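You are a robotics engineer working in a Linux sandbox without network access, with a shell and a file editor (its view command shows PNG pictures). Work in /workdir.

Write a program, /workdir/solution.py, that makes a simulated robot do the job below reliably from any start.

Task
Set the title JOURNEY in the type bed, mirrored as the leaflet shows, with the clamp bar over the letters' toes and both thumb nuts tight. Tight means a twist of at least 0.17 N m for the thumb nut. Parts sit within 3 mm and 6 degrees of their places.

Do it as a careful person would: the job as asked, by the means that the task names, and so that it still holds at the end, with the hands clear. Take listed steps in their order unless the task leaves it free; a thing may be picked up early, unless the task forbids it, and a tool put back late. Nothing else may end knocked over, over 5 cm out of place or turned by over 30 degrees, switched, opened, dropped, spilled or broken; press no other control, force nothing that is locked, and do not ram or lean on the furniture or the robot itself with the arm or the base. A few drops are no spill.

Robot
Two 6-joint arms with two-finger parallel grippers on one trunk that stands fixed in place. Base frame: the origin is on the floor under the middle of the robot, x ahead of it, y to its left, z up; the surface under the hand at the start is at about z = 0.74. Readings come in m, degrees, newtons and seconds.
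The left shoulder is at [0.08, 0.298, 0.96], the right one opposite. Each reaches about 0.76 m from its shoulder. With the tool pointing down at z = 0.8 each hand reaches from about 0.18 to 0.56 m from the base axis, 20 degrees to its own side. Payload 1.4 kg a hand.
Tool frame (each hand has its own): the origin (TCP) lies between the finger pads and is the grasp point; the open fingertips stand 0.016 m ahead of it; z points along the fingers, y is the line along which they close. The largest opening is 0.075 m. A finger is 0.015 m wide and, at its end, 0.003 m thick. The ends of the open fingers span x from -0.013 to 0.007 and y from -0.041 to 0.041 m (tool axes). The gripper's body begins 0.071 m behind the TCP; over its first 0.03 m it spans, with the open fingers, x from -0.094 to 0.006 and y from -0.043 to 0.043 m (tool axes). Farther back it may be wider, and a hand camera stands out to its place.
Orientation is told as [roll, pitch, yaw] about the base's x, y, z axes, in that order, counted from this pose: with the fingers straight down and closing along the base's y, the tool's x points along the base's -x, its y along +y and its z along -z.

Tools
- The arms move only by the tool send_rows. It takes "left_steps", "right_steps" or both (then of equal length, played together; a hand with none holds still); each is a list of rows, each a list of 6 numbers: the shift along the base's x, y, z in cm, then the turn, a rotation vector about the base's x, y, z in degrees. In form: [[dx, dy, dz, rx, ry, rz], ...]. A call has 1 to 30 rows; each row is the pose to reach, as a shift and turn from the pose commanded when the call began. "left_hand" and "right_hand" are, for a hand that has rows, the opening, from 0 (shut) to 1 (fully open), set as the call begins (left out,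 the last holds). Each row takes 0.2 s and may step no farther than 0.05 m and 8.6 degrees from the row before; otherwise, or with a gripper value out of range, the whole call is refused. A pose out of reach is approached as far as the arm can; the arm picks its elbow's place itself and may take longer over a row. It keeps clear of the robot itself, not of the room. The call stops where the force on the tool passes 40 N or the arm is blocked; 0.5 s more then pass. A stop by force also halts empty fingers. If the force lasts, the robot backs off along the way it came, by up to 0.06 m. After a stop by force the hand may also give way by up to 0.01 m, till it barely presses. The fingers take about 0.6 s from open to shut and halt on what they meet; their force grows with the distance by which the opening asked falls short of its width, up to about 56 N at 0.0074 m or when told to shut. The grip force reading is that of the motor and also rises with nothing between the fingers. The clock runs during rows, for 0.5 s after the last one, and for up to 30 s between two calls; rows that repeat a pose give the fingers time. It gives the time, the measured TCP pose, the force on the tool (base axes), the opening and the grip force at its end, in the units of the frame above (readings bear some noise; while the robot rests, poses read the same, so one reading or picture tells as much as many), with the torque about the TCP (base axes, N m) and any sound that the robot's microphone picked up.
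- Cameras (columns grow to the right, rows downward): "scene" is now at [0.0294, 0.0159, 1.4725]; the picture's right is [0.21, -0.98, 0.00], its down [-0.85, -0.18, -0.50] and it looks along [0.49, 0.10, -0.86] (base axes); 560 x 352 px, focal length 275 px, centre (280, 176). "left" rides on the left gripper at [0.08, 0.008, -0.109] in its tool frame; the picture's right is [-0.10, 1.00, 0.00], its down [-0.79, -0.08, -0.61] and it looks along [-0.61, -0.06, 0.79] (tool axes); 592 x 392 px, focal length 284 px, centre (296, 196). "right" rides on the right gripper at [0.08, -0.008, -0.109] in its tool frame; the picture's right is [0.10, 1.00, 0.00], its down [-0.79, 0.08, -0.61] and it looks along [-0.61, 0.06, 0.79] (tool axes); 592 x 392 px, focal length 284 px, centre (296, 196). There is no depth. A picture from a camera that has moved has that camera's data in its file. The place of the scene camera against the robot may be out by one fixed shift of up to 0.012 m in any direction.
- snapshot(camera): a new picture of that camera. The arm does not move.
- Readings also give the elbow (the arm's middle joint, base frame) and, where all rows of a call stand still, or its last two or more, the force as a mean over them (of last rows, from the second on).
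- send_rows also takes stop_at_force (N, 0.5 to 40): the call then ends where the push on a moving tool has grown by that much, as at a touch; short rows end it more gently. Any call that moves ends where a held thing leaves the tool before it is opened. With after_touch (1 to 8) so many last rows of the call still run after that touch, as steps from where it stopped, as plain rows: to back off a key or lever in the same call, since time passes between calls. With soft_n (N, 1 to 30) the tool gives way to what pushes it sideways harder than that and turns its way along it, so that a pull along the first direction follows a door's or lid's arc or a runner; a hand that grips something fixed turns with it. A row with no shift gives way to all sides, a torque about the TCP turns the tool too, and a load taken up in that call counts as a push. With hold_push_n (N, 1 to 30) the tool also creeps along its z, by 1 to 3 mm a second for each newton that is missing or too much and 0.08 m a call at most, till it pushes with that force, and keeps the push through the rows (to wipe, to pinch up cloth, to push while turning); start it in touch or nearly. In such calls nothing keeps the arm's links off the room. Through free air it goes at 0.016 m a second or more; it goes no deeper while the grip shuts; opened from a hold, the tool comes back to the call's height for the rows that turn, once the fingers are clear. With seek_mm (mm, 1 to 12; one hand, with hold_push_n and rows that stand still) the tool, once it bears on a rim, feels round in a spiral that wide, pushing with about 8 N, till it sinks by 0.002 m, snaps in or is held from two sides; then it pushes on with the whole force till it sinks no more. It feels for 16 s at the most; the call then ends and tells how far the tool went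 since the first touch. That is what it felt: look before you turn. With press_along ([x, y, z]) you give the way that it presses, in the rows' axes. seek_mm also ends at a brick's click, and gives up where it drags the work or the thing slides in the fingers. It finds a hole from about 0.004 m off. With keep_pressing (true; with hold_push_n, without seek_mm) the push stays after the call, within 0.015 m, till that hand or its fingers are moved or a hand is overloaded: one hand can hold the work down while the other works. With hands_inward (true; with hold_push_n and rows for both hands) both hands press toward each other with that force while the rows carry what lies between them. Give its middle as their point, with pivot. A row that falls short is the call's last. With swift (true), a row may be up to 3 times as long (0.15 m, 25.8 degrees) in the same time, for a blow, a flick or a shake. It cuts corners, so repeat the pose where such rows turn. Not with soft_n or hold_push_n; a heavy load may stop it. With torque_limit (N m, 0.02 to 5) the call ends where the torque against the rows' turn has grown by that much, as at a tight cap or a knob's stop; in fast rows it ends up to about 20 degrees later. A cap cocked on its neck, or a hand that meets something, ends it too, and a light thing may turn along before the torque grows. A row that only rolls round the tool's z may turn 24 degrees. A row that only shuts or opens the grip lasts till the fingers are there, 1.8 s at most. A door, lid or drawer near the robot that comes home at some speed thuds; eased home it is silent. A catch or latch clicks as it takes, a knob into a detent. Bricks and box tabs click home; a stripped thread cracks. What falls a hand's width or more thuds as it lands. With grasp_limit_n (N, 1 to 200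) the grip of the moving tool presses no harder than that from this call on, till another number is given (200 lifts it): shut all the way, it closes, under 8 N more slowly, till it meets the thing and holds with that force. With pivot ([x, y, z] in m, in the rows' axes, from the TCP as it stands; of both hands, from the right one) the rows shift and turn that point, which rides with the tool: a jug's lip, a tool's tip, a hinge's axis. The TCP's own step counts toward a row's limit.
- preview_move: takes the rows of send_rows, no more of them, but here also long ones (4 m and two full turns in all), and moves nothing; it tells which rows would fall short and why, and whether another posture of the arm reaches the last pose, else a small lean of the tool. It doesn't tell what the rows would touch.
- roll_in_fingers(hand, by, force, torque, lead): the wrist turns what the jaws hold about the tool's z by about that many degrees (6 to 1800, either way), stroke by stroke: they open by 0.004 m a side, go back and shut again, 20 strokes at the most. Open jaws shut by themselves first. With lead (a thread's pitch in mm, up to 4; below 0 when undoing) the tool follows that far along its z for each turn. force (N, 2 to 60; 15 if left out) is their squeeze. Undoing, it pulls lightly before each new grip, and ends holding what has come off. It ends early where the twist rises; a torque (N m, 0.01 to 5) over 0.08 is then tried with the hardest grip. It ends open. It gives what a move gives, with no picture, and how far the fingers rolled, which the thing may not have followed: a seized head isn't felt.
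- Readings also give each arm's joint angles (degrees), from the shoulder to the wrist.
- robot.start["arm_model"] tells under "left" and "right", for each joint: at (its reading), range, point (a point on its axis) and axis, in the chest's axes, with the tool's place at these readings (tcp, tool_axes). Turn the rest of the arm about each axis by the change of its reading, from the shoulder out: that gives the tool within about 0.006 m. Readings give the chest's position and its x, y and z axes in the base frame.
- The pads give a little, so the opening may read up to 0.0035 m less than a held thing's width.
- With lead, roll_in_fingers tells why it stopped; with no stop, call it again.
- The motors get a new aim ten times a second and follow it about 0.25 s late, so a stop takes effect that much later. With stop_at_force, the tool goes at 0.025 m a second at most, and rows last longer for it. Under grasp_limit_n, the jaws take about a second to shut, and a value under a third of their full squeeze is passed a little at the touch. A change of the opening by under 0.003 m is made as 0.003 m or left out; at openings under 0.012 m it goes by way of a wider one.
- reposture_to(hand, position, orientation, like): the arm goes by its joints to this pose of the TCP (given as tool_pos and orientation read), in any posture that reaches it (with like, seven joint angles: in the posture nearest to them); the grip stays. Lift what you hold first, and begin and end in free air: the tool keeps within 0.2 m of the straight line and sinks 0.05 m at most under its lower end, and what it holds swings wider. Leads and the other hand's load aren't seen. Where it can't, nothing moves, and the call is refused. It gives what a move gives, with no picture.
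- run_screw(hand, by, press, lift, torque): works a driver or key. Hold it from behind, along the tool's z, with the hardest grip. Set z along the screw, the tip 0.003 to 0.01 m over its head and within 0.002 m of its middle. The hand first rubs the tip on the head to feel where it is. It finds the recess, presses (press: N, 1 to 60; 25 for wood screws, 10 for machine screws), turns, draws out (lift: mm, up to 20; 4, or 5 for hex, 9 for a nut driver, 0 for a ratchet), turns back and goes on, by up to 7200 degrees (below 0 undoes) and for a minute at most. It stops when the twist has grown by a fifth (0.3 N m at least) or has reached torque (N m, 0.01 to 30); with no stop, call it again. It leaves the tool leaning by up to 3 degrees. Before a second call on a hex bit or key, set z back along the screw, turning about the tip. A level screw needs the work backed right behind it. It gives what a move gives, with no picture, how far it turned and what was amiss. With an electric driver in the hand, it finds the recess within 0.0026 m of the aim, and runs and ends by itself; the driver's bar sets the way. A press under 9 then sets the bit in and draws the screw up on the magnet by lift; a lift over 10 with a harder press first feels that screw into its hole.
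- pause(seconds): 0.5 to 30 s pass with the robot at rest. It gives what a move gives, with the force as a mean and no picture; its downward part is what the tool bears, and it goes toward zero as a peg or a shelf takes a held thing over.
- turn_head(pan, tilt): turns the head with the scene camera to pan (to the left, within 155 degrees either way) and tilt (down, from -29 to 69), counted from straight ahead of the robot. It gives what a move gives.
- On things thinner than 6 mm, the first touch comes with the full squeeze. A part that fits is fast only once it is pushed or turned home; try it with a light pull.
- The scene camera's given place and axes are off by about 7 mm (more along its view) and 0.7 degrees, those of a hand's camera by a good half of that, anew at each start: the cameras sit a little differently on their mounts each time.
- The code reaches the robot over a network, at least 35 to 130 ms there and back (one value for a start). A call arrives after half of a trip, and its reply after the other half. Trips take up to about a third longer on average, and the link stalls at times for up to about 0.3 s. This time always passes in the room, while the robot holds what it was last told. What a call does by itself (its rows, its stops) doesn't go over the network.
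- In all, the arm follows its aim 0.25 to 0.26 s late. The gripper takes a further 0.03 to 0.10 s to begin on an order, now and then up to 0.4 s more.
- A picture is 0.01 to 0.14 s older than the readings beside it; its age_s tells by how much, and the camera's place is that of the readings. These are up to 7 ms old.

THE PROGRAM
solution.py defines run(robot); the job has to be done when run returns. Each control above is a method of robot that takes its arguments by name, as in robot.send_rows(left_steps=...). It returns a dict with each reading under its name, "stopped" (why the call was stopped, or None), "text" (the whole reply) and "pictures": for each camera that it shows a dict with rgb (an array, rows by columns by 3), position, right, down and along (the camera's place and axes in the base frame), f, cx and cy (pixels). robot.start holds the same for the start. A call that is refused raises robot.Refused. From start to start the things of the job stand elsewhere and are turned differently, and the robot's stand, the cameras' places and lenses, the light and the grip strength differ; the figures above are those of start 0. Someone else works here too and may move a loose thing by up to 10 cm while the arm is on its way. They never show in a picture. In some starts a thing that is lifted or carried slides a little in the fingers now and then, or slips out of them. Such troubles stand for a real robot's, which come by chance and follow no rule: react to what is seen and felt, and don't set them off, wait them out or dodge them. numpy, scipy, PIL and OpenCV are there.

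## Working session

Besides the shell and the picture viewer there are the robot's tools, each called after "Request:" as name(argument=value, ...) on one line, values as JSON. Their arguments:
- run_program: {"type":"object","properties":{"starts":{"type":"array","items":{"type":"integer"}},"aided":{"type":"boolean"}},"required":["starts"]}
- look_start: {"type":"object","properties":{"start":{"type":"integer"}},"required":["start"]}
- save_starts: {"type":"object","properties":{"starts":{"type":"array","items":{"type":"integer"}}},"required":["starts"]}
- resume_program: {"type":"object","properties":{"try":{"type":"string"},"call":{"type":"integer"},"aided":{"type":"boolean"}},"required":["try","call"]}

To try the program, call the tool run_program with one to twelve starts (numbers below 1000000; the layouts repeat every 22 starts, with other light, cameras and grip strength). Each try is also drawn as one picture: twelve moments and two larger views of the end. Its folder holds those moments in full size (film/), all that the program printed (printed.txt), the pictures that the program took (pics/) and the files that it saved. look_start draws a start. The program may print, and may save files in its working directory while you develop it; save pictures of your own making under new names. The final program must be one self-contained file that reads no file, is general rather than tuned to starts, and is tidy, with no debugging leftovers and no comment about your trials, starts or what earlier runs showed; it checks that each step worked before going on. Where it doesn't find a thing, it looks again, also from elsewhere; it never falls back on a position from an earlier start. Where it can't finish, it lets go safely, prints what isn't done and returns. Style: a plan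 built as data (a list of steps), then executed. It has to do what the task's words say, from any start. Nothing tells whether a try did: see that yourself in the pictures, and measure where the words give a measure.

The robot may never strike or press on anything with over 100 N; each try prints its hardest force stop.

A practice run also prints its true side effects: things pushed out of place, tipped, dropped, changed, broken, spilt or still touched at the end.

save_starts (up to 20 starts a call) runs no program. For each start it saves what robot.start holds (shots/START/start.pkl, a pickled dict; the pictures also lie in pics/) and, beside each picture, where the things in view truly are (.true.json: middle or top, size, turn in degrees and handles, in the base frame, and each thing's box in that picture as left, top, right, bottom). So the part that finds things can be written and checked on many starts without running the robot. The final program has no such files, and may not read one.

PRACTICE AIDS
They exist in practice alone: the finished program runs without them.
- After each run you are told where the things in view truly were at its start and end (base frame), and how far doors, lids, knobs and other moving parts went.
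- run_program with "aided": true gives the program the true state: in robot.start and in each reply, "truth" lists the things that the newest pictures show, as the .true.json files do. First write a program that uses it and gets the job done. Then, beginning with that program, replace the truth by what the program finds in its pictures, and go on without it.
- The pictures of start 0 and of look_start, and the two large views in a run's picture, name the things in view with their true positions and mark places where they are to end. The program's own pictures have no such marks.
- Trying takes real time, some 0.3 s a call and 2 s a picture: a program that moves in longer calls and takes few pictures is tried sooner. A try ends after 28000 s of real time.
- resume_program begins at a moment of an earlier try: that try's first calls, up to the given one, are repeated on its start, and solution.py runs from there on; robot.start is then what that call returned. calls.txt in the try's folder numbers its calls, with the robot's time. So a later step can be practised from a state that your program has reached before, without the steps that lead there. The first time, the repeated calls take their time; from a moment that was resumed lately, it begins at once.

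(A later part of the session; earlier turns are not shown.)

```bash
cd /workdir && wc -l src/*.py && cat src/b_shapes.py && cat src/h_bench.py
```

```text
   164 src/a_geometry.py
   325 src/b_shapes.py
   166 src/c_vision.py
   247 src/d_arm.py
    43 src/e_calibration.py
    66 src/f_overview.py
   187 src/g_finding.py
   245 src/h_bench.py
    80 src/i_grips.py
   210 src/j_handling.py
   370 src/k_steps.py
  2103 total
# ---------------------------------------------------------------- models of the things

class Shape:
    """Edge points for the cameras, and boxes and upright cylinders that hide edges and keep the hand off."""

    def __init__(self, step):
        self.step = step
        self.points, self.tangents, self.outward, self.corners = (np.zeros((0, 3)) for _ in range(4))
        self.boxes, self.cylinders = [], []
        self.marks = []

    def middle(self):
        return (self.corners.min(0) + self.corners.max(0)) / 2

    def radius(self):
        return length(self.corners - self.middle).max()

    def edge(self, points, tangents, outward):
        self.points = np.r_[self.points, points]
        self.tangents = np.r_[self.tangents, np.broadcast_to(unit(tangents), points.shape)]
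        self.outward = np.r_[self.outward, np.broadcast_to(unit(outward), points.shape)]

    def line(self, a, b, outward):
        span = np.subtract(b, a)
        count = max(2, round(length(span) / self.step))
        self.edge(a + np.outer((np.arange(count) + 0.5) / count, span), span, outward)

    def ring(self, middle, radius, up, out=1):
        turns = np.linspace(0, 2 * np.pi, max(12, round(2 * np.pi * radius / min(self.step, 2.5))), endpoint=False)
        rays = np.c_[np.cos(turns), np.sin(turns), 0 * turns]
        self.edge(middle + radius * rays, np.cross((0, 0, 1), rays), rays * out + (0, 0, up))

    def prism(self, outline, axis, low, high, foot=-1):
        """The edges of an anticlockwise outline drawn out along an axis; foot=1 if it stands on another part."""
        def place(point, along):
            return np.roll([along, *point], axis)
        outline = np.array(outline, float)
        spans = np.roll(outline, -1, 0) - outline
        normals = unit(np.c_[spans[:, 1], -spans[:, 0]])
        for point, span, normal, before in zip(outline, spans, normals, np.roll(normals, 1, 0)):
            self.line(place(point, high), place(point + span, high), place(normal, 1))
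            self.line(place(point, low), place(point + span, low), place(normal, foot))
            self.line(place(point, low), place(point, high), place(normal + before, 0))

    def box(self, low, high):
        self.boxes.append(np.sort([low, high], 0).astype(float))
        self.corners = np.r_[self.corners, list(itertools.product(*zip(low, high)))]

    def slab(self, x, y, z, foot=-1):
        self.prism([(x[0], y[0]), (x[1], y[0]), (x[1], y[1]), (x[0], y[1])], 2, *z, foot)
        self.box(*zip(x, y, z))

    def cylinder(self, x, y, radius, low, high):
        self.cylinders.append((x, y, radius, low, high))
        turns = np.linspace(0, 2 * np.pi, 16, endpoint=False)
        self.corners = np.r_[self.corners, [(x + radius * np.cos(t), y + radius * np.sin(t), z)
                                            for t in turns for z in (low, high)]]

    def distance(self, points):
        """How far points lie outside the solid; below zero inside it."""
        gaps = [np.abs(points - box.mean(0)) - (box[1] - box[0]) / 2 for box in self.boxes]
        gaps += [np.stack([length(points[..., :2] - (x, y)) - radius,
                           np.abs(points[..., 2] - (low + high) / 2) - (high - low) / 2], -1)
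                 for x, y, radius, low, high in self.cylinders]
        return np.min([length(np.maximum(gap, 0)) + np.minimum(gap.max(-1), 0) for gap in gaps], 0)

    def hides(self, points, eye):
        sight = eye - points
        sight[np.abs(sight) < 1e-9] = 1e-9
        hidden = np.zeros(len(points), bool)
        for box in self.boxes:
            ends = (box[:, None] - points) / sight
            hidden |= np.maximum(ends.min(0).max(1), 0) < ends.max(0).min(1)
        for x, y, radius, low, high in self.cylinders:
            off = points[:, :2] - (x, y)
            a, b = (sight[:, :2] ** 2).sum(1), (off * sight[:, :2]).sum(1)
            root = np.sqrt(np.maximum(b * b - a * ((off ** 2).sum(1) - radius ** 2), 0))
            ends = (np.array([[low], [high]]) - points[:, 2]) / sight[:, 2]
            enters = np.maximum(np.maximum((-b - root) / a, ends.min(0)), 0)
            hidden |= enters < np.minimum((root - b) / a, ends.max(0))
        return hidden

    def mark_facing(self, eye):
        return next((mark for mark in self.marks if mark.side * unit(eye - mark.grid.mean(0))[2] > 0.3), None)

    def seen_from(self, eye):
        """The edge points that show from there, the cylinders' outlines among them, and their tangents."""
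        parts = [(self.points, self.tangents, self.outward)]
        for x, y, radius, low, high in self.cylinders:
            heights = np.linspace(low, high, 2 + round((high - low) / 2))[1:-1]
            spread = math.acos(min(1.0, radius / max(length(eye[:2] - (x, y)), 1e-6)))
            for turn in math.atan2(eye[1] - y, eye[0] - x) + np.array([-spread, spread]):
                out = np.tile((math.cos(turn), math.sin(turn), 0), (len(heights), 1))
                parts.append((radius * out + (x, y, 0) + np.outer(heights, (0, 0, 1)), out * 0 + (0, 0, 1), out))
        points, tangents, outward = map(np.vstack, zip(*parts))
        shown = ~self.hides(points + 0.05 * outward, eye)
        if mark := self.mark_facing(eye):
            return np.r_[points[shown], mark.points], np.r_[tangents[shown], mark.tangents]
        return points[shown], tangents[shown]


def arc(x, y, a, b, start, end, count=9):
    turns = np.radians(np.linspace(start, end, count))
    return list(zip(x + a * np.cos(turns), y + b * np.sin(turns)))


# A letter's frame: origin under the middle of its body, y from toe to head, the mirrored glyph on top.
BODY, FACE, HALF_DEPTH, TOE, TOE_HEIGHT, STROKE = 20.5, 23.0, 13.0, 6.0, 4.6, 1.72
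WIDTHS = dict(J=16, O=22, U=20, R=20, N=22, E=18, Y=24, A=24, S=18)
STROKES = dict(
    J=[[(1, 1)] + arc(0, -0.37, 1, 0.63, 0, -169)],
    O=[arc(0, 0, 1, 1, 0, 360, 21)],
    U=[[(-1, 1)] + arc(0, -0.35, 1, 0.65, 180, 360) + [(1, 1)]],
    R=[[(-1, -1), (-1, 1)] + arc(0.02, 0.455, 0.84, 0.545, 90, -90) + [(-1, -0.09)], [(-0.08, -0.09), (1, -1)]],
    N=[[(-1, -1), (-1, 1), (1, -1), (1, 1)]],
    E=[[(1, 1), (-1, 1), (-1, -1), (1, -1)], [(-1, 0), (0.5, 0)]],
    Y=[[(-1, 1), (0, -0.1), (1, 1)], [(0, -0.1), (0, -1)]],
    A=[[(-1, -1), (0, 1), (1, -1)], [(-0.7, -0.4), (0.7, -0.4)]],
    S=[arc(0, 0.5, 1, 0.5, 23, 270) + arc(0, -0.5, 1, 0.5, 90, -159)[1:]])


class Glyph:
    """The outline of a letter's mirrored strokes, and a grid over its face that tells where the ink is."""
    side = 1

    def __init__(self, name):
        half = WIDTHS[name] / 2
        lines = [np.array(stroke) * (3.27 - half, 9.63) for stroke in STROKES[name]]
        self.segments = [pair for line in lines for pair in zip(line, line[1:])]
        rim = []
        for a, b in self.segments:
            along, count = unit(b - a), max(1, round(length(b - a) / 1.8))
            across = np.array([-along[1], along[0]])
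            rim += [(a + (b - a) * (i + 0.5) / count + k * STROKE * across, along)
                    for i in range(count) for k in (-1, 1)]
            rim += [(a - STROKE * along, across), (b + STROKE * along, across)]
        points, tangents = map(np.array, zip(*rim))
        outer = self.off_stroke(points) > -0.15
        self.points, self.tangents = np.insert(points[outer], 2, FACE, 1), np.insert(tangents[outer], 2, 0, 1)
        self.grid = np.array(list(itertools.product(np.arange(1 - half, half), np.arange(-12, 13), [FACE])))
        self.ink = self.inked(self.grid[:, :2])

    def off_stroke(self, points):
        return np.min([length(points - a - np.clip((points - a) @ (b - a) / length(b - a) ** 2, 0, 1)[:, None]
                              * (b - a)) for a, b in self.segments], 0) - STROKE

    def inked(self, points):
        return np.clip(0.5 - self.off_stroke(points), 0, 1)


class Hole:
    """The dark mouth of a nut's bore on its upper or lower side, told in the same way as a glyph."""

    def __init__(self, side, height):
        rim = Shape(2)
        rim.ring((0, 0, height), BORE_RADIUS, side)
        self.side, self.points, self.tangents = side, rim.points, rim.tangents
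        self.grid = disc(5.6, 0.8, [height])
        self.ink = np.clip(BORE_RADIUS + 0.5 - length(self.grid[:, :2]), 0, 1)


def letter_shape(width, name=None):
    shape, tip = Shape(2), -HALF_DEPTH - TOE
    shape.prism([(tip, 0), (HALF_DEPTH, 0), (HALF_DEPTH, BODY), (-HALF_DEPTH, BODY), (-HALF_DEPTH, TOE_HEIGHT),
                 (tip, TOE_HEIGHT)], 0, -width / 2, width / 2)
    shape.box((-width / 2, -HALF_DEPTH, 0), (width / 2, HALF_DEPTH, BODY))
    shape.box((-width / 2, tip, 0), (width / 2, -HALF_DEPTH, TOE_HEIGHT))
    shape.corners = np.r_[shape.corners, [(x * (width / 2 - 2), y * 11, FACE) for x in (-1, 1) for y in (-1, 1)]]
    shape.marks = [Glyph(name)] if name else []
    return shape


# The bed's frame: origin on the table under its middle, x toward the first letter, y toward the rear fence.
FEET, FLOOR, LEDGE_TOP, FENCE_TOP, STUD_TOP = 2.1, 12.0, 17.0, 21.9, 36.0
POCKET_END, REAR, REAR_BACK, STUD_X, STUD_Y = 73.0, 28.1, 35.85, 101.3, -14.27
BAR_THICKNESS, KNOB_RADIUS, KNOB_TOP = 7.7, 7.8, 28.9
NUT_RADIUS, HUB_RADIUS, BORE_RADIUS, HUB_HEIGHT, NUT_HEIGHT = 12.5, 6.6, 3.05, 6.0, 18.0
BOARD_THICKNESS = 8.0


def bed_shape():
    shape, inner, outer = Shape(4), POCKET_END, 79.7
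    shape.slab((-117, 117), (-42, 42), (FEET, FLOOR))
    shape.slab((-115.3, 115.3), (-29.1, -5.6), (FLOOR, LEDGE_TOP), 1)
    shape.prism([(-outer, 3.1), (-inner, 3.1), (-inner, REAR), (inner, REAR), (inner, 3.1), (outer, 3.1),
                 (outer, REAR_BACK), (-outer, REAR_BACK)], 2, FLOOR, FENCE_TOP, 1)
    shape.box((-outer, REAR, FLOOR), (outer, REAR_BACK, FENCE_TOP))
    for k in (-1, 1):
        shape.box((k * inner, 3.1, FLOOR), (k * outer, REAR, FENCE_TOP))
        shape.cylinder(k * STUD_X, STUD_Y, 3, LEDGE_TOP, STUD_TOP - 1)
        shape.ring((k * STUD_X, STUD_Y, LEDGE_TOP), 3, 1)
    return shape


def bar_shape():
    shape = Shape(4)
    shape.slab((-113, 113), (-13.7, 13.7), (0, BAR_THICKNESS))
    shape.cylinder(0, 0, KNOB_RADIUS, BAR_THICKNESS, KNOB_TOP)
    for height in (BAR_THICKNESS, KNOB_TOP):
        shape.ring((0, 0, height), KNOB_RADIUS, 1)
    for k in (-1, 1):
        shape.ring((k * STUD_X, 0, BAR_THICKNESS), 3.5, 1, -1)
    return shape


def nut_shape():
    shape = Shape(2)
    for radius, low, high in ((NUT_RADIUS, HUB_HEIGHT, NUT_HEIGHT), (HUB_RADIUS, 0, HUB_HEIGHT)):
        shape.cylinder(0, 0, radius, low, high)
        shape.ring((0, 0, low), radius, -1)
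        shape.ring((0, 0, high), radius, 1)
    shape.marks = [Hole(1, NUT_HEIGHT), Hole(-1, 0)]
    return shape


def board_shape(long, wide):
    shape = Shape(6)
    shape.slab((-long / 2, long / 2), (-wide / 2, wide / 2), (0, BOARD_THICKNESS))
    return shape


BOARDS = {"letter board": (190, 200), "clamp board": (245, 130)}
UNREAD = {f"letter {width} wide": width for width in sorted(set(WIDTHS.values()))}
SHAPES = {"bed": bed_shape(), "bar": bar_shape(), "nut": nut_shape(),
          **{name: board_shape(*size) for name, size in BOARDS.items()},
          **{name: letter_shape(width, name) for name, width in WIDTHS.items()},
          **{name: letter_shape(width) for name, width in UNREAD.items()}}
LETTERS = {**WIDTHS, **UNREAD}

# The ways in which things can lie on a flat top, upright first.
RESTS = {"nut": [rx(0), ry(90), ry(48), ry(180)], "bar": [rx(0), rx(103), rx(-103)],
         **dict.fromkeys(LETTERS, [rx(0), ry(90), ry(-90), rx(-90), rx(110), rx(180)])}


class Thing:
    def __init__(self, name, frame, score=0.0, evidence=0.0):
        self.name, self.pose, self.score, self.evidence = name, frame, score, evidence

    @property
    def shape(self):
        return SHAPES[self.name]

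    @property
    def middle(self):
        return at(self.pose, self.shape.middle)

    def distance(self, points):
        return self.shape.distance(at(inv(self.pose), points))

    def alike_poses(self):
        """All the poses in which the thing would look the same."""
        return [self.pose @ rz(spin) for spin in range(0, 360, {"nut": 10, "bar": 180}.get(self.name, 360))]

    def hides(self, points, eye):
        return self.shape.hides(at(inv(self.pose), points + 2 * unit(eye - points)), at(inv(self.pose), eye))


def floor_at(points, flat_things):
    """The height of the table, or of the flat things on it, under these points."""
    heights = np.full(np.shape(points)[:-1], TABLE)
    for thing in flat_things:
        local = at(inv(thing.pose), points)[..., :2]
        for low, high in thing.shape.boxes:
            over = ((local > low[:2]) & (local < high[:2])).all(-1)
            heights = np.where(over, np.maximum(heights, thing.pose[2, 3] + high[2]), heights)
    return heights


def resting(shape, rotation, place, height):
    """The pose of a shape so turned, with its middle over a place and its lowest point at a height."""
    middle = at(pose(rotation), shape.middle)
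    return pose(rotation, (*(place[:2] - middle[:2]), height - at(pose(rotation), shape.corners)[:, 2].min()))


# ---------------------------------------------------------------- the hand, in its tool frame

TIP, FULL_GAP = 16.0, 75.0
MOUNTS = {"left": move(80.3, 7.6, -109) @ rz(95.61) @ rx(-37.755),
          "right": move(80, -7.9, -109.6) @ rz(84.42) @ rx(-37.755)}


def finger_section(z):
    """A finger's back and front edge along x, and its thickness, at this place along the tool."""
    return (-7 - 0.82 * (TIP - z), np.interp(z, (-12, TIP), (7.3, 6)),
            np.interp(z, (-57, -40, -12, TIP), (25, 18.1, 6.8, 2.75)))


def finger_corners(gap, sign, heights):
    return [(x, sign * (gap / 2 + y), z) for z in heights for back, front, thick in [finger_section(z)]
            for x, y in ((back, 0), (front, 0), (front, thick), (back, min(thick, 5)))]


def fingers_shape():
    """The edges of the fully open fingers that their own camera sees."""
    shape = Shape(2.5)
    for k in (-1, 1):
        inner = k * FULL_GAP / 2
        fronts = [(front, inner + k * thick, z) for z in (TIP, -12, -40) for _, front, thick in [finger_section(z)]]
        pad = [(6, inner, TIP), (-7, inner, TIP), (finger_section(-20)[0], inner + k, -20)]
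        for a, b in itertools.chain(zip(fronts, fronts[1:]), zip(pad, pad[1:]), [(fronts[0], pad[0])]):
            shape.line(a, b, (0, 0, 1))
    return shape


def shut_hand():
    """Points all over the shut fingers, the gripper's body, the wrist and the camera, and the side they open to."""
    points = []
    for z in (16, 13, 10, 7, 4, 0, -6, -14, -24, -36, -50):
        back, front, thick = finger_section(z)
        points += [(x, k * y, z, k) for k in (-1, 1) for y in (0, thick)
                   for x in np.linspace(back, front, 4 if z == TIP or z < 4 else 2)]
    points += [(x, y, -52, np.sign(y) * (abs(y) > 20)) for x in (-96, -72, -48, -20, 7) for y in (-27, -18, 0, 18, 27)]
    points += [(x, y, z, 0) for x, z in ((-96, -100), (-85, -170), (-5, -170)) for y in (-45, 0, 45)]
    points += [(x, y, z, 0) for x, z in ((97, -96), (111, -114), (80, -140)) for y in (-29, -10, 10, 29)]
    return np.array(points, float)[:, :3], np.outer(np.array(points)[:, 3], (0, 0.5, 0))


HAND, HAND_OPENING = shut_hand()


def hand_points(tools, gaps=FULL_GAP):
    return at_each(tools, HAND + np.asarray(gaps)[..., None, None] * HAND_OPENING)


# ---------------------------------------------------------------- what is known about the table

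def arm_for(name):
    return "left" if name in LETTERS else "right"


def same_place(a, b):
    """Whether two sightings can't both be right: things don't overlap, and there is only one bar."""
    return min(a.distance(b.middle), b.distance(a.middle)) < 2 or a.name == b.name == "bar"


class Bench:
    """The robot's arms and the things on the table, kept up to date from the pictures."""

    def __init__(self, robot):
        self.robot = robot
        self.arms = {side: Arm(robot, side) for side in SIDES}
        self.overview, self.scene_error = None, move()
        self.bed, self.boards = None, []
        self.loose = []         # things lying about
        self.parts = {}         # what has been set on the bed, in the bed's frame
        self.held_fast = set()  # the parts that a nut keeps from being taken off again
        self.lost = []          # places from which things have gone

    @property
    def flat(self):
        return [self.bed] + self.boards

    @property
    def mounted(self):
        return [Thing(part.name, self.bed.pose @ part.pose) for part in self.parts.values()]

    def on_bed(self, place):
        return floor_at(place, [self.bed]) > TABLE + FEET

    def dismount(self, key):
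        """Counts a part as loose again."""
        part = self.parts.pop(key)
        self.loose.append(Thing(part.name, self.bed.pose @ part.pose, SURE))

    def use(self, side):
        """One arm, with the other out of its way."""
        for arm in self.arms.values():
            if arm.side != side:
                arm.park()
        return self.arms.get(side)

    def scene_picture(self):
        self.use(None)
        self.robot.turn_head(pan=0, tilt=54)
        return self.robot.snapshot(camera="scene")["pictures"]["scene"]

    def clearance(self, points, without=None):
        """For each set of points: how near it comes to the table or anything on it."""
        nearest = points[..., 2] - TABLE
        low = nearest < 50
        for thing in self.flat + self.mounted + [thing for thing in self.loose if thing is not without]:
            near = low & (np.abs(points[..., :2] - thing.middle[:2]).max(-1) < thing.shape.radius + 25)
            nearest[near] = np.minimum(nearest[near], thing.distance(points[near]))
        return nearest.min(-1)

    def crowding(self, points):
        """What it costs to come this near to the leaflet and the box, which lean or end lower down."""
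        room = self.overview.room_at(points) + 0.3 * (points[..., 2] - TABLE)
        return np.maximum(0, 20 - room.min(-1)) / 6

    def strain(self, arm, tools, gaps, without=None):
        """What it costs to have the hand at these poses, among the things; inf where it can't be."""
        layout = tools.shape[:-2]
        tools, gaps = tools.reshape(-1, 4, 4), np.broadcast_to(gaps, layout).ravel()
        costs = in_batches(arm.strain, tools, 4000)

        def among_things(chosen):
            points = hand_points(tools[chosen], gaps[chosen])
            return squeeze(self.clearance(points, without) - 1, 5) + self.crowding(points) + arm.nearness(tools[chosen])

        costs[np.isfinite(costs)] += in_batches(among_things, np.flatnonzero(np.isfinite(costs)), 1000)
        return costs.reshape(layout)

    def room(self, places, without=None):
        """How far places on the table are from everything else, and from the table's edge."""
        places = places * (1, 1, 0) + (0, 0, TABLE + 4)
        return np.min([other.distance(places) for other in self.flat + self.loose if other is not without]
                      + [self.overview.room_at(places), places[..., 0] - 170], 0)

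    def free_place(self, arm, thing):
        """A place on the bare table with room to turn this thing over."""
        places = np.array(list(itertools.product(range(260, 480, 12), range(-60, 500, 12), [TABLE])))
        places[:, 1] *= SIDES[arm.side]
        handy = length(places - (340, 170 * SIDES[arm.side], TABLE))
        return places[(np.minimum(self.room(places, thing), 40 + thing.shape.radius) - 0.15 * handy).argmax()]

    def cramp(self, thing, frames):
        """What it costs to put a thing down at these poses, for the things that it would come near."""
        return np.maximum(0, 8 - self.room(at_each(frames, thing.shape.points[::5]), thing).min(-1)) / 2

    def see_boards(self, view):
        for board in self.boards:
            if view.shows(view.edges_of(board.shape, board.pose)[0]).mean() > 0.2:
                guesses = [board.pose @ rz(turn + quarter) for turn in (-2, 0, 2) for quarter in (0, 90)]
                fit = view.search(board.shape, guesses, disc(24, 2), belief((0.5, 0.5, 1.5), (6, 6, 2)), 3)[0]
                if fit.score > 0.45 and fit.evidence > 0.8 * board.evidence:
                    board.pose, board.evidence = level(fit.pose, TABLE), fit.evidence

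    def see_bed(self, view, arm, turns=range(-12, 13, 3)):
        """Brings the bed's pose up to date; it is looked for where it was, and all round in case it has been moved."""
        def best(around, turns, shifts, reaches):
            screens = [Thing(part.name, around @ part.pose) for part in self.parts.values()]
            screens += [Thing(arm.load.name, arm.tool @ arm.load.pose)] if arm.load else []
            guesses = [level(around, around[2, 3]) @ rz(turn) for turn in turns]
            trust = belief((0.15, 0.15, 2), (5, 5, 1))
            return view.behind(screens).search(self.bed.shape, guesses, shifts, trust, 3, reaches)[0]

        rough = [best(level(self.bed.pose, TABLE), *extent, (4, 3, 2, 2))
                 for extent in (((-2, 0, 2), disc(9, 3)), (turns, disc(120, 3)))]
        fits = [best(fit.pose, (0,), disc(2, 1), (2, 1.5, 1, 1)) for fit in rough]
        fits.append(best(self.bed.pose, (0,), disc(0, 1), (3, 2, 2, 1.5, 1, 1)))
        fit = max(fits, key=lambda fit: fit.evidence - 4 * min(8, length(apart(fit.pose, self.bed.pose)[3:])))
        if fit.score > BED_SEEN:
            self.bed.pose = fit.pose
        return fit.score > BED_SEEN

    def views_of_bed(self, arm, spot, distance):
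        """Pictures of a spot on the bed, from one viewpoint after another; the bed's pose follows them."""
        been = []
        for _ in range(4):
            tools = self.viewpoints(arm, [at(self.bed.pose, spot)], distance)
            crosswise = np.abs(tools[:, :3, 1] @ self.bed.pose[:3, 0]) - tools[:, 2, 2]
            been.append(tools[(crosswise - sum(length(tools[:, :3, 3] - tool[:3, 3]) < 50 for tool in been)).argmax()])
            arm.travel(been[-1])
            view = arm.view()
            if self.see_bed(view, arm) or self.see_bed(view, arm, range(0, 360, 3)):
                yield view

    def find_bed(self, arm):
        """Looks for the bed with a hand's camera where it was, and then where the scene camera shows it."""
        def found():
            return next(self.views_of_bed(arm, self.bed.shape.middle, 260), None)

        if found():
            return
        for thing in Overview(self.scene_picture(), self.scene_error).things:
            if thing.name == "bed":
                self.bed.pose = thing.pose @ rz(180 * (thing.pose[:3, 0] @ self.bed.pose[:3, 0] < 0))
        if not found():
            raise Trouble("the type bed is not to be seen")

    def see_load(self, view, arm):
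        """Finds out how the held thing sits in the fingers: it can slide and turn along the pads, or roll if round."""
        def best(turns, rocks, spins):
            guesses = [tool @ ry(turn) @ rx(rock) @ load.pose @ rz(spin)
                       for turn in turns for rock in rocks for spin in spins]
            shifts = disc(9, 1)[:, (0, 2, 1)] @ tool[:3, :3].T
            return view.search(load.shape, guesses, shifts, trust, 4, (3, 2, 2, 1.5, 1, 1))[0]

        tool, load = arm.tool, arm.load
        axes = np.kron(np.eye(2), tool[:3, :3])
        play = {"bar": (1, 6, 3), "nut": (0.5, 6, 3)}.get(load.name, (0.5, 6, 0.5))
        trust = axes @ belief(play, (4, 0.5, 4)) @ axes.T
        fit = best((0, -8, 8, -16, 16), [0], [0])
        if fit.score < SURE - 0.05:
            rolls = ((-3, 0, 3), range(-21, 22, 3)) if load.name == "bar" else ([0], [0])
            fit = ranked([fit, best(range(-40, 41, 8), *rolls)])[0]
        if fit.score < DOUBTFUL:
            raise Trouble(f"the {load.name} doesn't sit in the fingers as it should")
        load.pose = inv(tool) @ fit.pose

    def look(self, arm, focus=None, thorough=False):
        """Takes a picture and brings the loose things in it up to date, the one in focus in any case."""
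        view = arm.view()
        self.see_boards(view)
        finder = Finder(view, self.flat + self.mounted, self.overview, thorough)
        due = [thing for thing in self.loose if thing is focus or view.has(thing.middle, 16)]
        rivals = [finder.again(thing, self.mounted + [other for other in self.loose if other is not thing])
                  for thing in due]
        others, fresh = finder.things(self.mounted), []
        for thing, rival in itertools.product(others, rivals):
            if thing.name in UNREAD and rival.name in WIDTHS and rival.score >= SURE and same_place(thing, rival):
                thing.evidence *= 0.75
        for thing in ranked(rivals + others):
            if thing.score > DOUBTFUL and not any(same_place(thing, other) for other in fresh):
                fresh.append(thing)
        kept = []
        for old in self.loose:
            new = [thing for thing in fresh if same_place(thing, old)]
            if not new and old in due:
                self.lost += [old.middle] if old.score >= SURE else []
            elif old is not focus and all(thing.score < min(SURE, old.score) for thing in new):
                kept.append(old)
        self.loose = kept + [thing for thing in fresh if not any(same_place(thing, old) for old in kept)]
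        return view

    def viewpoints(self, arm, targets, distance):
        for farther in (0, 20, 50):
            tools = np.concatenate([arm.viewpoints(target, distance + farther) for target in targets])
            if (free := self.crowding(hand_points(tools)) == 0).any():
                return tools[free]
        raise Trouble(f"the {arm.side} camera can't be brought to look there")

    def survey(self, arm, spots, enough=lambda: False, thorough=False):
        """Looks at all these spots, with as few pictures as will do."""
        while len(spots) and not enough():
            first = spots[length(spots - spots.mean(0)).argmax()]
            inward = unit(spots.mean(0) - first)
            try:
                tools = self.viewpoints(arm, [first + inward * step for step in (0, 30, 60)], 225)
            except Trouble:
                spots = spots[length(spots - first) > 1]
                continue
            cameras = tools @ arm.mount
            sights = spots - cameras[:, None, :3, 3]
            x, y, z = np.moveaxis(sights @ cameras[:, :3, :3], -1, 0)
            seen = (np.abs(x) < 0.75 * z) & (y > -0.55 * z) & (y < -0.2 * z) & (length(sights) < 290)
            worth = (1 + len(spots) * (length(spots - first) < 1)) * unit(sights)[..., 2] ** 2
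            arm.travel(tools[(seen * worth).sum(1).argmax()], gap=FULL_GAP)
            view = self.look(arm, thorough=thorough)
            spots = spots[[length(spot - first) > 1 and not view.has(spot, 24) for spot in spots]]

    def known(self, name, least=SURE):
        """Loose things of this name, the surest first; then letters that haven't shown their face, by their width."""
        def doubt(thing):
            return -thing.score if thing.name == name else abs(UNREAD[thing.name] - WIDTHS[name]) / 20 + 2 - thing.score
        names = [name, *UNREAD] if name in WIDTHS else [name]
        return sorted((thing for thing in self.loose if thing.name in names and thing.score >= least), key=doubt)

    def find(self, arm, name):
        """What may be this thing: looks where it is in doubt, where something went missing, then all over."""
        def found():
            return bool(self.known(name))

        named = [thing for thing in self.loose if thing.name == name]
        if all(thing.score < SURE for thing in named):
            self.survey(arm, np.array([thing.middle for thing in named]), thorough=True)
        while self.lost and not any(thing.name == name for thing in self.known(name)):
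            place = (*self.lost.pop()[:2], TABLE + 14)
            self.survey(arm, disc(40, 40) + place, thorough=True)
            self.survey(arm, disc(120, 40) + place, found)
        for thorough in (False, True):
            if not found():
                spots = Overview(self.scene_picture(), self.scene_error).spots
                self.survey(self.use(arm.side), spots[SIDES[arm.side] * spots[:, 1] > -160], found, thorough)
        if not self.known(name, 0.62):
            raise Trouble(f"the {name} is not to be seen")
        return self.known(name) or self.known(name, 0.62)
```

```bash
cd /workdir && cat src/i_grips.py && cat src/j_handling.py
```

```text
# ---------------------------------------------------------------- choosing grips

REGRIP = 2.5        # what it costs to put a thing down and take it anew
PAD = np.array([(x, 0, z) for z in np.arange(TIP - 1, -6, -2) for back, front, _ in [finger_section(z)]
                for x in np.arange(front - 1, back, -2)])


class Grip(typing.NamedTuple):
    """Where the tool is in a thing's frame, and how wide the thing is there; the fields may be arrays of grips."""
    tool: np.ndarray
    width: np.ndarray
    cost: np.ndarray

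    def pick(self, index):
        return Grip(*(field[index] for field in self))


def pinches(shape, lines, width, leans, asides, depths, least_area):
    """The grips that close along the y axes of these frames and leave enough of the pads on the shape."""
    tools = np.array([line @ ry(angle) @ DOWN @ move(aside, 0, depth - TIP)
                      for line in lines for angle in leans for aside in asides for depth in depths])
    area = 4 * np.min([(shape.distance(at_each(tools, PAD + (0, k * (width / 2 - 0.4), 0))) < 0).sum(1)
                       for k in (-1, 1)], 0)
    tools, area = tools[area >= least_area], area[area >= least_area]
    clear = shape.distance(hand_points(tools, width + 5)).min(1)
    costs = 2 * least_area / area + np.maximum(0, 2.3 - clear)
    return Grip(tools, np.full(len(tools), float(width)), costs).pick(clear > 1.4)


@functools.cache
def grips_on(name):
    shape, all_round = SHAPES[name], range(0, 360, 10)
    if name == "bed":
        lines = [move(x, (REAR + REAR_BACK) / 2, FLOOR) @ rz(turn) for x in range(-56, 57, 14) for turn in (0, 180)]
        return pinches(shape, lines, REAR_BACK - REAR, range(-40, 41, 10), [0], (-3, -5, -7), 50)
    if name == "bar":
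        lines = [move(z=19) @ rz(turn) for turn in range(0, 360, 15)]
        return pinches(shape, lines, 2 * KNOB_RADIUS, range(-40, 41, 10), (0, 2), (3, 6), 40)
    if name == "nut":
        lines = [move(z=(HUB_HEIGHT + NUT_HEIGHT) / 2) @ rz(turn) for turn in (0, 180)]
        return pinches(shape, lines, 2 * NUT_RADIUS, all_round, (0, 2), (-1, 1, 3, 5), 36)
    middle = move(z=BODY / 2)
    kinds = ((middle, 2 * HALF_DEPTH, (-3, 0, 3, 6), (-5, -2.5, 0, 3), 70),
             (middle @ rz(90), LETTERS[name], (0, 3), (-2, 1, 4), 70),
             (middle @ rx(90), BODY, (0, 3), (-2, 1, 4), 110),
             (move(0, -TOE / 2, TOE_HEIGHT), 2 * HALF_DEPTH + TOE, (-3, 0, 3), (1, 4, 7), 50))
    return Grip(*map(np.concatenate, zip(*(pinches(shape, [line, line @ rz(180)], width, all_round, *others)
                                           for line, width, *others in kinds))))


def plan_grip(bench, arm, thing, goal_costs):
    """The pose by which to take a thing, the grip, and where to put it down if that grip won't do yet; or None."""
    grips = grips_on(thing.name)

    def costs_at(frames):
        return bench.strain(arm, np.array(frames)[..., None, :, :] @ grips.tool, grips.width + OPENING, thing)

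    frames = thing.alike_poses()
    pick_costs, onward, via = costs_at(frames) + grips.cost, goal_costs, None
    if bench.on_bed(thing.middle):
        shut = hand_points(np.array(frames)[:, None] @ grips.tool, grips.width - 8)
        pick_costs += 2 * np.maximum(0, 1 - bench.clearance(shut, thing))
    if thing.name in UNREAD or (pick_costs + goal_costs).min() > goal_costs.min() + grips.cost.min() + 1.5 * REGRIP:
        place = bench.free_place(arm, thing)
        slants = [move(), rx(14), rx(-14), ry(14), ry(-14)]
        drops = np.array([[resting(thing.shape, rz(turn) @ slant @ rest, place, TABLE) for slant in slants]
                          for turn in range(0, 360, 45) for rest in RESTS[thing.name][:4]])
        drop_costs = costs_at(drops) + (bench.cramp(thing, drops) + (np.arange(len(slants)) > 0))[..., None]
        for _ in range(3):
            via = drop_costs + (drop_costs[:, 0] + grips.cost + onward).min(1)[:, None, None] + REGRIP
            onward = np.minimum(goal_costs, via.min((0, 1)))
        if thing.name in UNREAD:
            onward = via.min((0, 1))
    spin, best = np.unravel_index((pick_costs + onward).argmin(), pick_costs.shape)
    if np.isinf(pick_costs[spin, best] + onward[best]):
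        return None
    if onward[best] == goal_costs[best]:
        return frames[spin], grips.pick(best), None
    return frames[spin], grips.pick(best), drops.reshape(-1, 4, 4)[via[..., best].argmin()]

# ---------------------------------------------------------------- taking things and putting them down

def take(bench, arm, thing, frame, grip):
    """Takes a thing and lifts it; gives False if at a close look it lies otherwise than was thought."""
    arm.travel(frame @ grip.tool @ move(z=-STANDOFF), gap=grip.width + OPENING)
    bench.look(arm, thing)
    now = min((other for other in bench.loose if other.name == thing.name),
              key=lambda other: length(other.middle - thing.middle), default=None)
    if now is None:
        return False
    turned, seen = min(((length(apart(alike, frame)[:3]), alike) for alike in now.alike_poses()), key=lambda p: p[0])
    tool = seen @ grip.tool
    if turned > 12 or length(now.middle - thing.middle) > 12 or arm.slack(tool) < -2:
        return False
    arm.reach(tool @ move(z=-22), 1.5)
    if not arm.reach(tool):
        raise Trouble(f"something keeps the fingers from the {thing.name}")
    bench.loose.remove(now)
    bench.lost.append(now.middle)
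    arm.shut(grip.width)
    arm.load = Thing(thing.name, inv(grip.tool))
    arm.follow([move(z=36) @ arm.tool], 12)
    bench.see_load(arm.view(), arm)
    bench.lost.pop()
    return True


def put_down(bench, arm, wanted=None):
    """Puts the held thing on the bare table: turned as wanted if the hand allows, else flat, else as it comes."""
    arm.follow([arm.raised(arm.tool)], 15)
    load, place = arm.load, bench.free_place(arm, arm.load)
    flat = [laid_flat(load.name, tool @ load.pose)[0] for tool in (arm.tool, DOWN)]
    ways = [(rz(turn) @ way, cost) for way, cost in zip(flat + [DOWN @ load.pose], (8, 10, 18))
            for turn in range(0, 360, 15)]
    if wanted is not None:
        ways += [(lean(toward, slant) @ rz(turn) @ laid_flat(load.name, wanted)[0], slant / 10 + abs(turn) / 15)
                 for toward in range(0, 360, 45) for slant in (0, 7, 14, 21) for turn in (-15, 0, 15)]
    drops = np.array([resting(load.shape, way, place, TABLE) for way, _ in ways])
    tools = drops @ inv(load.pose)
    costs = np.minimum(bench.strain(arm, tools, arm.gap + OPENING) + [cost for _, cost in ways],
                       arm.strain(tools) + 200 + 100 * tools[:, 2, 2])
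    best = (costs + bench.cramp(load, drops)).argmin()
    arm.travel(move(z=20) @ tools[best])
    arm.reach(move(z=4) @ tools[best], 2)
    arm.touch_down()
    arm.let_go()
    bench.loose.append(Thing(load.name, laid_flat(load.name, drops[best])[0], SURE))


def rake(bench, thing):
    """Draws a thing that no grip can get at toward a free place, under the tips of the shut fingers."""
    def costs(arm):
        return bench.strain(arm, tools, 0) + arm.strain(move(z=-12) @ tools)

    top = move(*thing.middle[:2], at(thing.pose, thing.shape.corners)[:, 2].max() + 9)
    tools = np.array([top @ lean(toward, -away) @ rz(turn) @ DOWN @ move(z=-TIP) for toward in range(0, 360, 15)
                      for away in range(0, 75, 8) for turn in range(0, 360, 30)])
    arm = bench.use(min(SIDES, key=lambda side: costs(bench.arms[side]).min()))
    if np.isinf(costs(arm).min()):
        thing.score = DOUBTFUL
        raise Trouble(f"neither hand can get at the {thing.name}")
    tool, way = tools[costs(arm).argmin()], (bench.free_place(arm, thing) - thing.middle) * (1, 1, 0)
    arm.travel(move(z=20) @ tool, gap=0, grasp_limit_n=GRIP_FORCE)
    arm.reach(tool)
    arm.touch_down(7)
    arm.shift(np.r_[0, 0, 0, 50 * unit(way)], give=50)
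    arm.follow([move(z=STANDOFF) @ arm.tool], 10)
    bench.loose.remove(thing)
    bench.survey(arm, np.array([thing.middle + 30 * unit(way)]), thorough=True)


def clear_away(bench, thing):
    """Takes a thing by any grip, with whichever hand can get at it, and puts it on the bare table."""
    for side in sorted(SIDES, key=lambda side: side != arm_for(thing.name)):
        if plan := plan_grip(bench, bench.arms[side], thing, 0 * grips_on(thing.name).cost):
            arm = bench.use(side)
            if take(bench, arm, thing, *plan[:2]):
                put_down(bench, arm)
            return
    rake(bench, thing)


def fetch(bench, name, goals):
    """Takes a thing so that it can go to one of these poses in the bed, turning it on the table first if need be."""
    def goal_costs(grips, thing):
        tools = bench.bed.pose @ np.array(goals)[:, None] @ grips.tool
        opened, shut = (bench.strain(arm, tools, grips.width + opening, thing) for opening in (OPENING, -3))
        return (opened + np.minimum(shut, opened + 20)) / 2 + unfitness(name, inv(bench.bed.pose) @ tools)

    for attempt in range(10):
        arm = bench.use(arm_for(name))
        things = bench.find(arm, name)
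        for thing in things:
            costs = goal_costs(grips_on(thing.name), thing).min(0)
            if np.isinf(costs).all():
                raise Trouble(f"the {arm.side} hand can't get to the place for the {name}")
            if plan := plan_grip(bench, arm, thing, costs):
                break
        else:
            clear_away(bench, things[0])
            continue
        frame, grip, drop = plan
        if not take(bench, arm, thing, frame, grip):
            arm.barred += [frame @ grip.tool] * (attempt > 4)
        elif drop is None:
            return arm, goals[goal_costs(grip.pick(None), thing).argmin()]
        else:
            put_down(bench, arm, drop)
    raise Trouble(f"the {name} couldn't be taken the right way up")


def unfitness(name, tools):
    """What it costs to bring a part to its place with the tool at these poses in the bed's frame."""
    along, upright = np.abs(tools[..., 0, 1]), -tools[..., 2, 2]
    if name in LETTERS:
        return np.where(along < 0.1, 8 * (1 - upright), np.inf)
    if name == "bar":
        return 3 * (1 - along) + 8 * (1 - upright)
    return 1 - along + 12 * (1 - upright)


def held_at(bench, arm):
    """The held part's pose in the bed's frame."""
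    return inv(bench.bed.pose) @ arm.tool @ arm.load.pose


def tool_for(bench, arm, frame):
    return bench.bed.pose @ frame @ inv(arm.load.pose)


def hover(bench, arm, goal):
    """Brings the held part to a pose in the bed's frame, going by pictures that show them both."""
    if length(apart(held_at(bench, arm), goal)[3:]) > 30:
        arm.travel(tool_for(bench, arm, goal))
    for leeway in (1, 1, 1.25, 1.5, 2):
        arm.reach(tool_for(bench, arm, goal), 2)
        view = arm.view()
        bench.see_load(view, arm)
        if not bench.see_bed(view, arm):
            bench.find_bed(arm)
            arm.travel(tool_for(bench, arm, goal))
            continue
        miss = apart(held_at(bench, arm), goal)
        if length(miss[3:]) < 3 * leeway and length(miss[:3]) < 2 * leeway:
            return
    raise Trouble(f"the {arm.load.name} couldn't be lined up with the bed")


def work(bench, arm, shifts, step=4):
    """Moves a hand's aim through these shifts along the bed's axes; the soft joints let the part feel its way."""
    aims = [arm.aim]
    for shift in shifts:
        aims += between(aims[-1], move(*bench.bed.pose[:3, :3] @ shift) @ arm.aim, step)
    arm.send(aims[1:] + aims[-1:])


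def caught(arm):
    """Whether the held part has sunk onto something, so that it can't be pushed from side to side."""
    arm.ease(-1)
    places, sideways = [arm.read[:2, 3]], rz(arm.outward(arm.read[:3, 3]))[:3, 1]
    for shift in (11, -22, 11):
        arm.shift(np.r_[0, 0, 0, shift * sideways])
        places.append(arm.read[:2, 3])
        if spatial.distance.pdist(places).max() > 7.5:
            return False
    return True


def feel_in(bench, arm, goal, offsets, is_in):
    """Sets the held part down at one offset after another from a pose in the bed's frame, till it sinks in."""
    hover(bench, arm, move(z=18) @ goal)
    for _ in range(3):
        hover(bench, arm, move(z=8) @ goal)
        arm.reach(tool_for(bench, arm, move(z=4) @ goal), 0.8)
        work(bench, arm, [(0, 0, -16 - arm.lag[2])], 3)
        pressed, shift, drifts, top = arm.aim, np.zeros(3), [], 1.0
        for offset in [*sorted(offsets, key=length), None]:
            miss = apart(held_at(bench, arm), goal)[3:]
            if miss[2] < top - 2.3 and length(miss[:2]) < 6 and is_in():
                return
            drifts.append(miss * (1, 1, 0) - shift)
            if offset is not None:
                shift, top = offset - np.mean(drifts, 0), miss[2]
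                arm.dab(move(*bench.bed.pose[:3, :3] @ shift) @ pressed, 18)
        arm.follow([move(z=20) @ arm.tool], 8)
    raise Trouble(f"the {arm.load.name} doesn't go into its place")


def withdraw(bench, arm, on_the_spot):
    """Eases a hand, puts down what it still holds, and brings it up clear of the table."""
    arm.rest()
    arm.ease()
    if arm.load and arm.gap > 8 and not on_the_spot:
        put_down(bench, arm)
    elif arm.load or arm.tool[2, 3] < TRAVEL_HEIGHT:
        bench.lost += [arm.tool[:3, 3]] if arm.load else []
        if arm.load and arm.gap > 8:
            arm.touch_down()
        arm.let_go()


def recover(bench):
    for arm in bench.arms.values():
        for attempt in range(4):
            try:
                withdraw(bench, arm, attempt > 1)
                break
            except (Trouble, bench.robot.Refused) as trouble:
                print(f"Withdrawing: {trouble}.")
```

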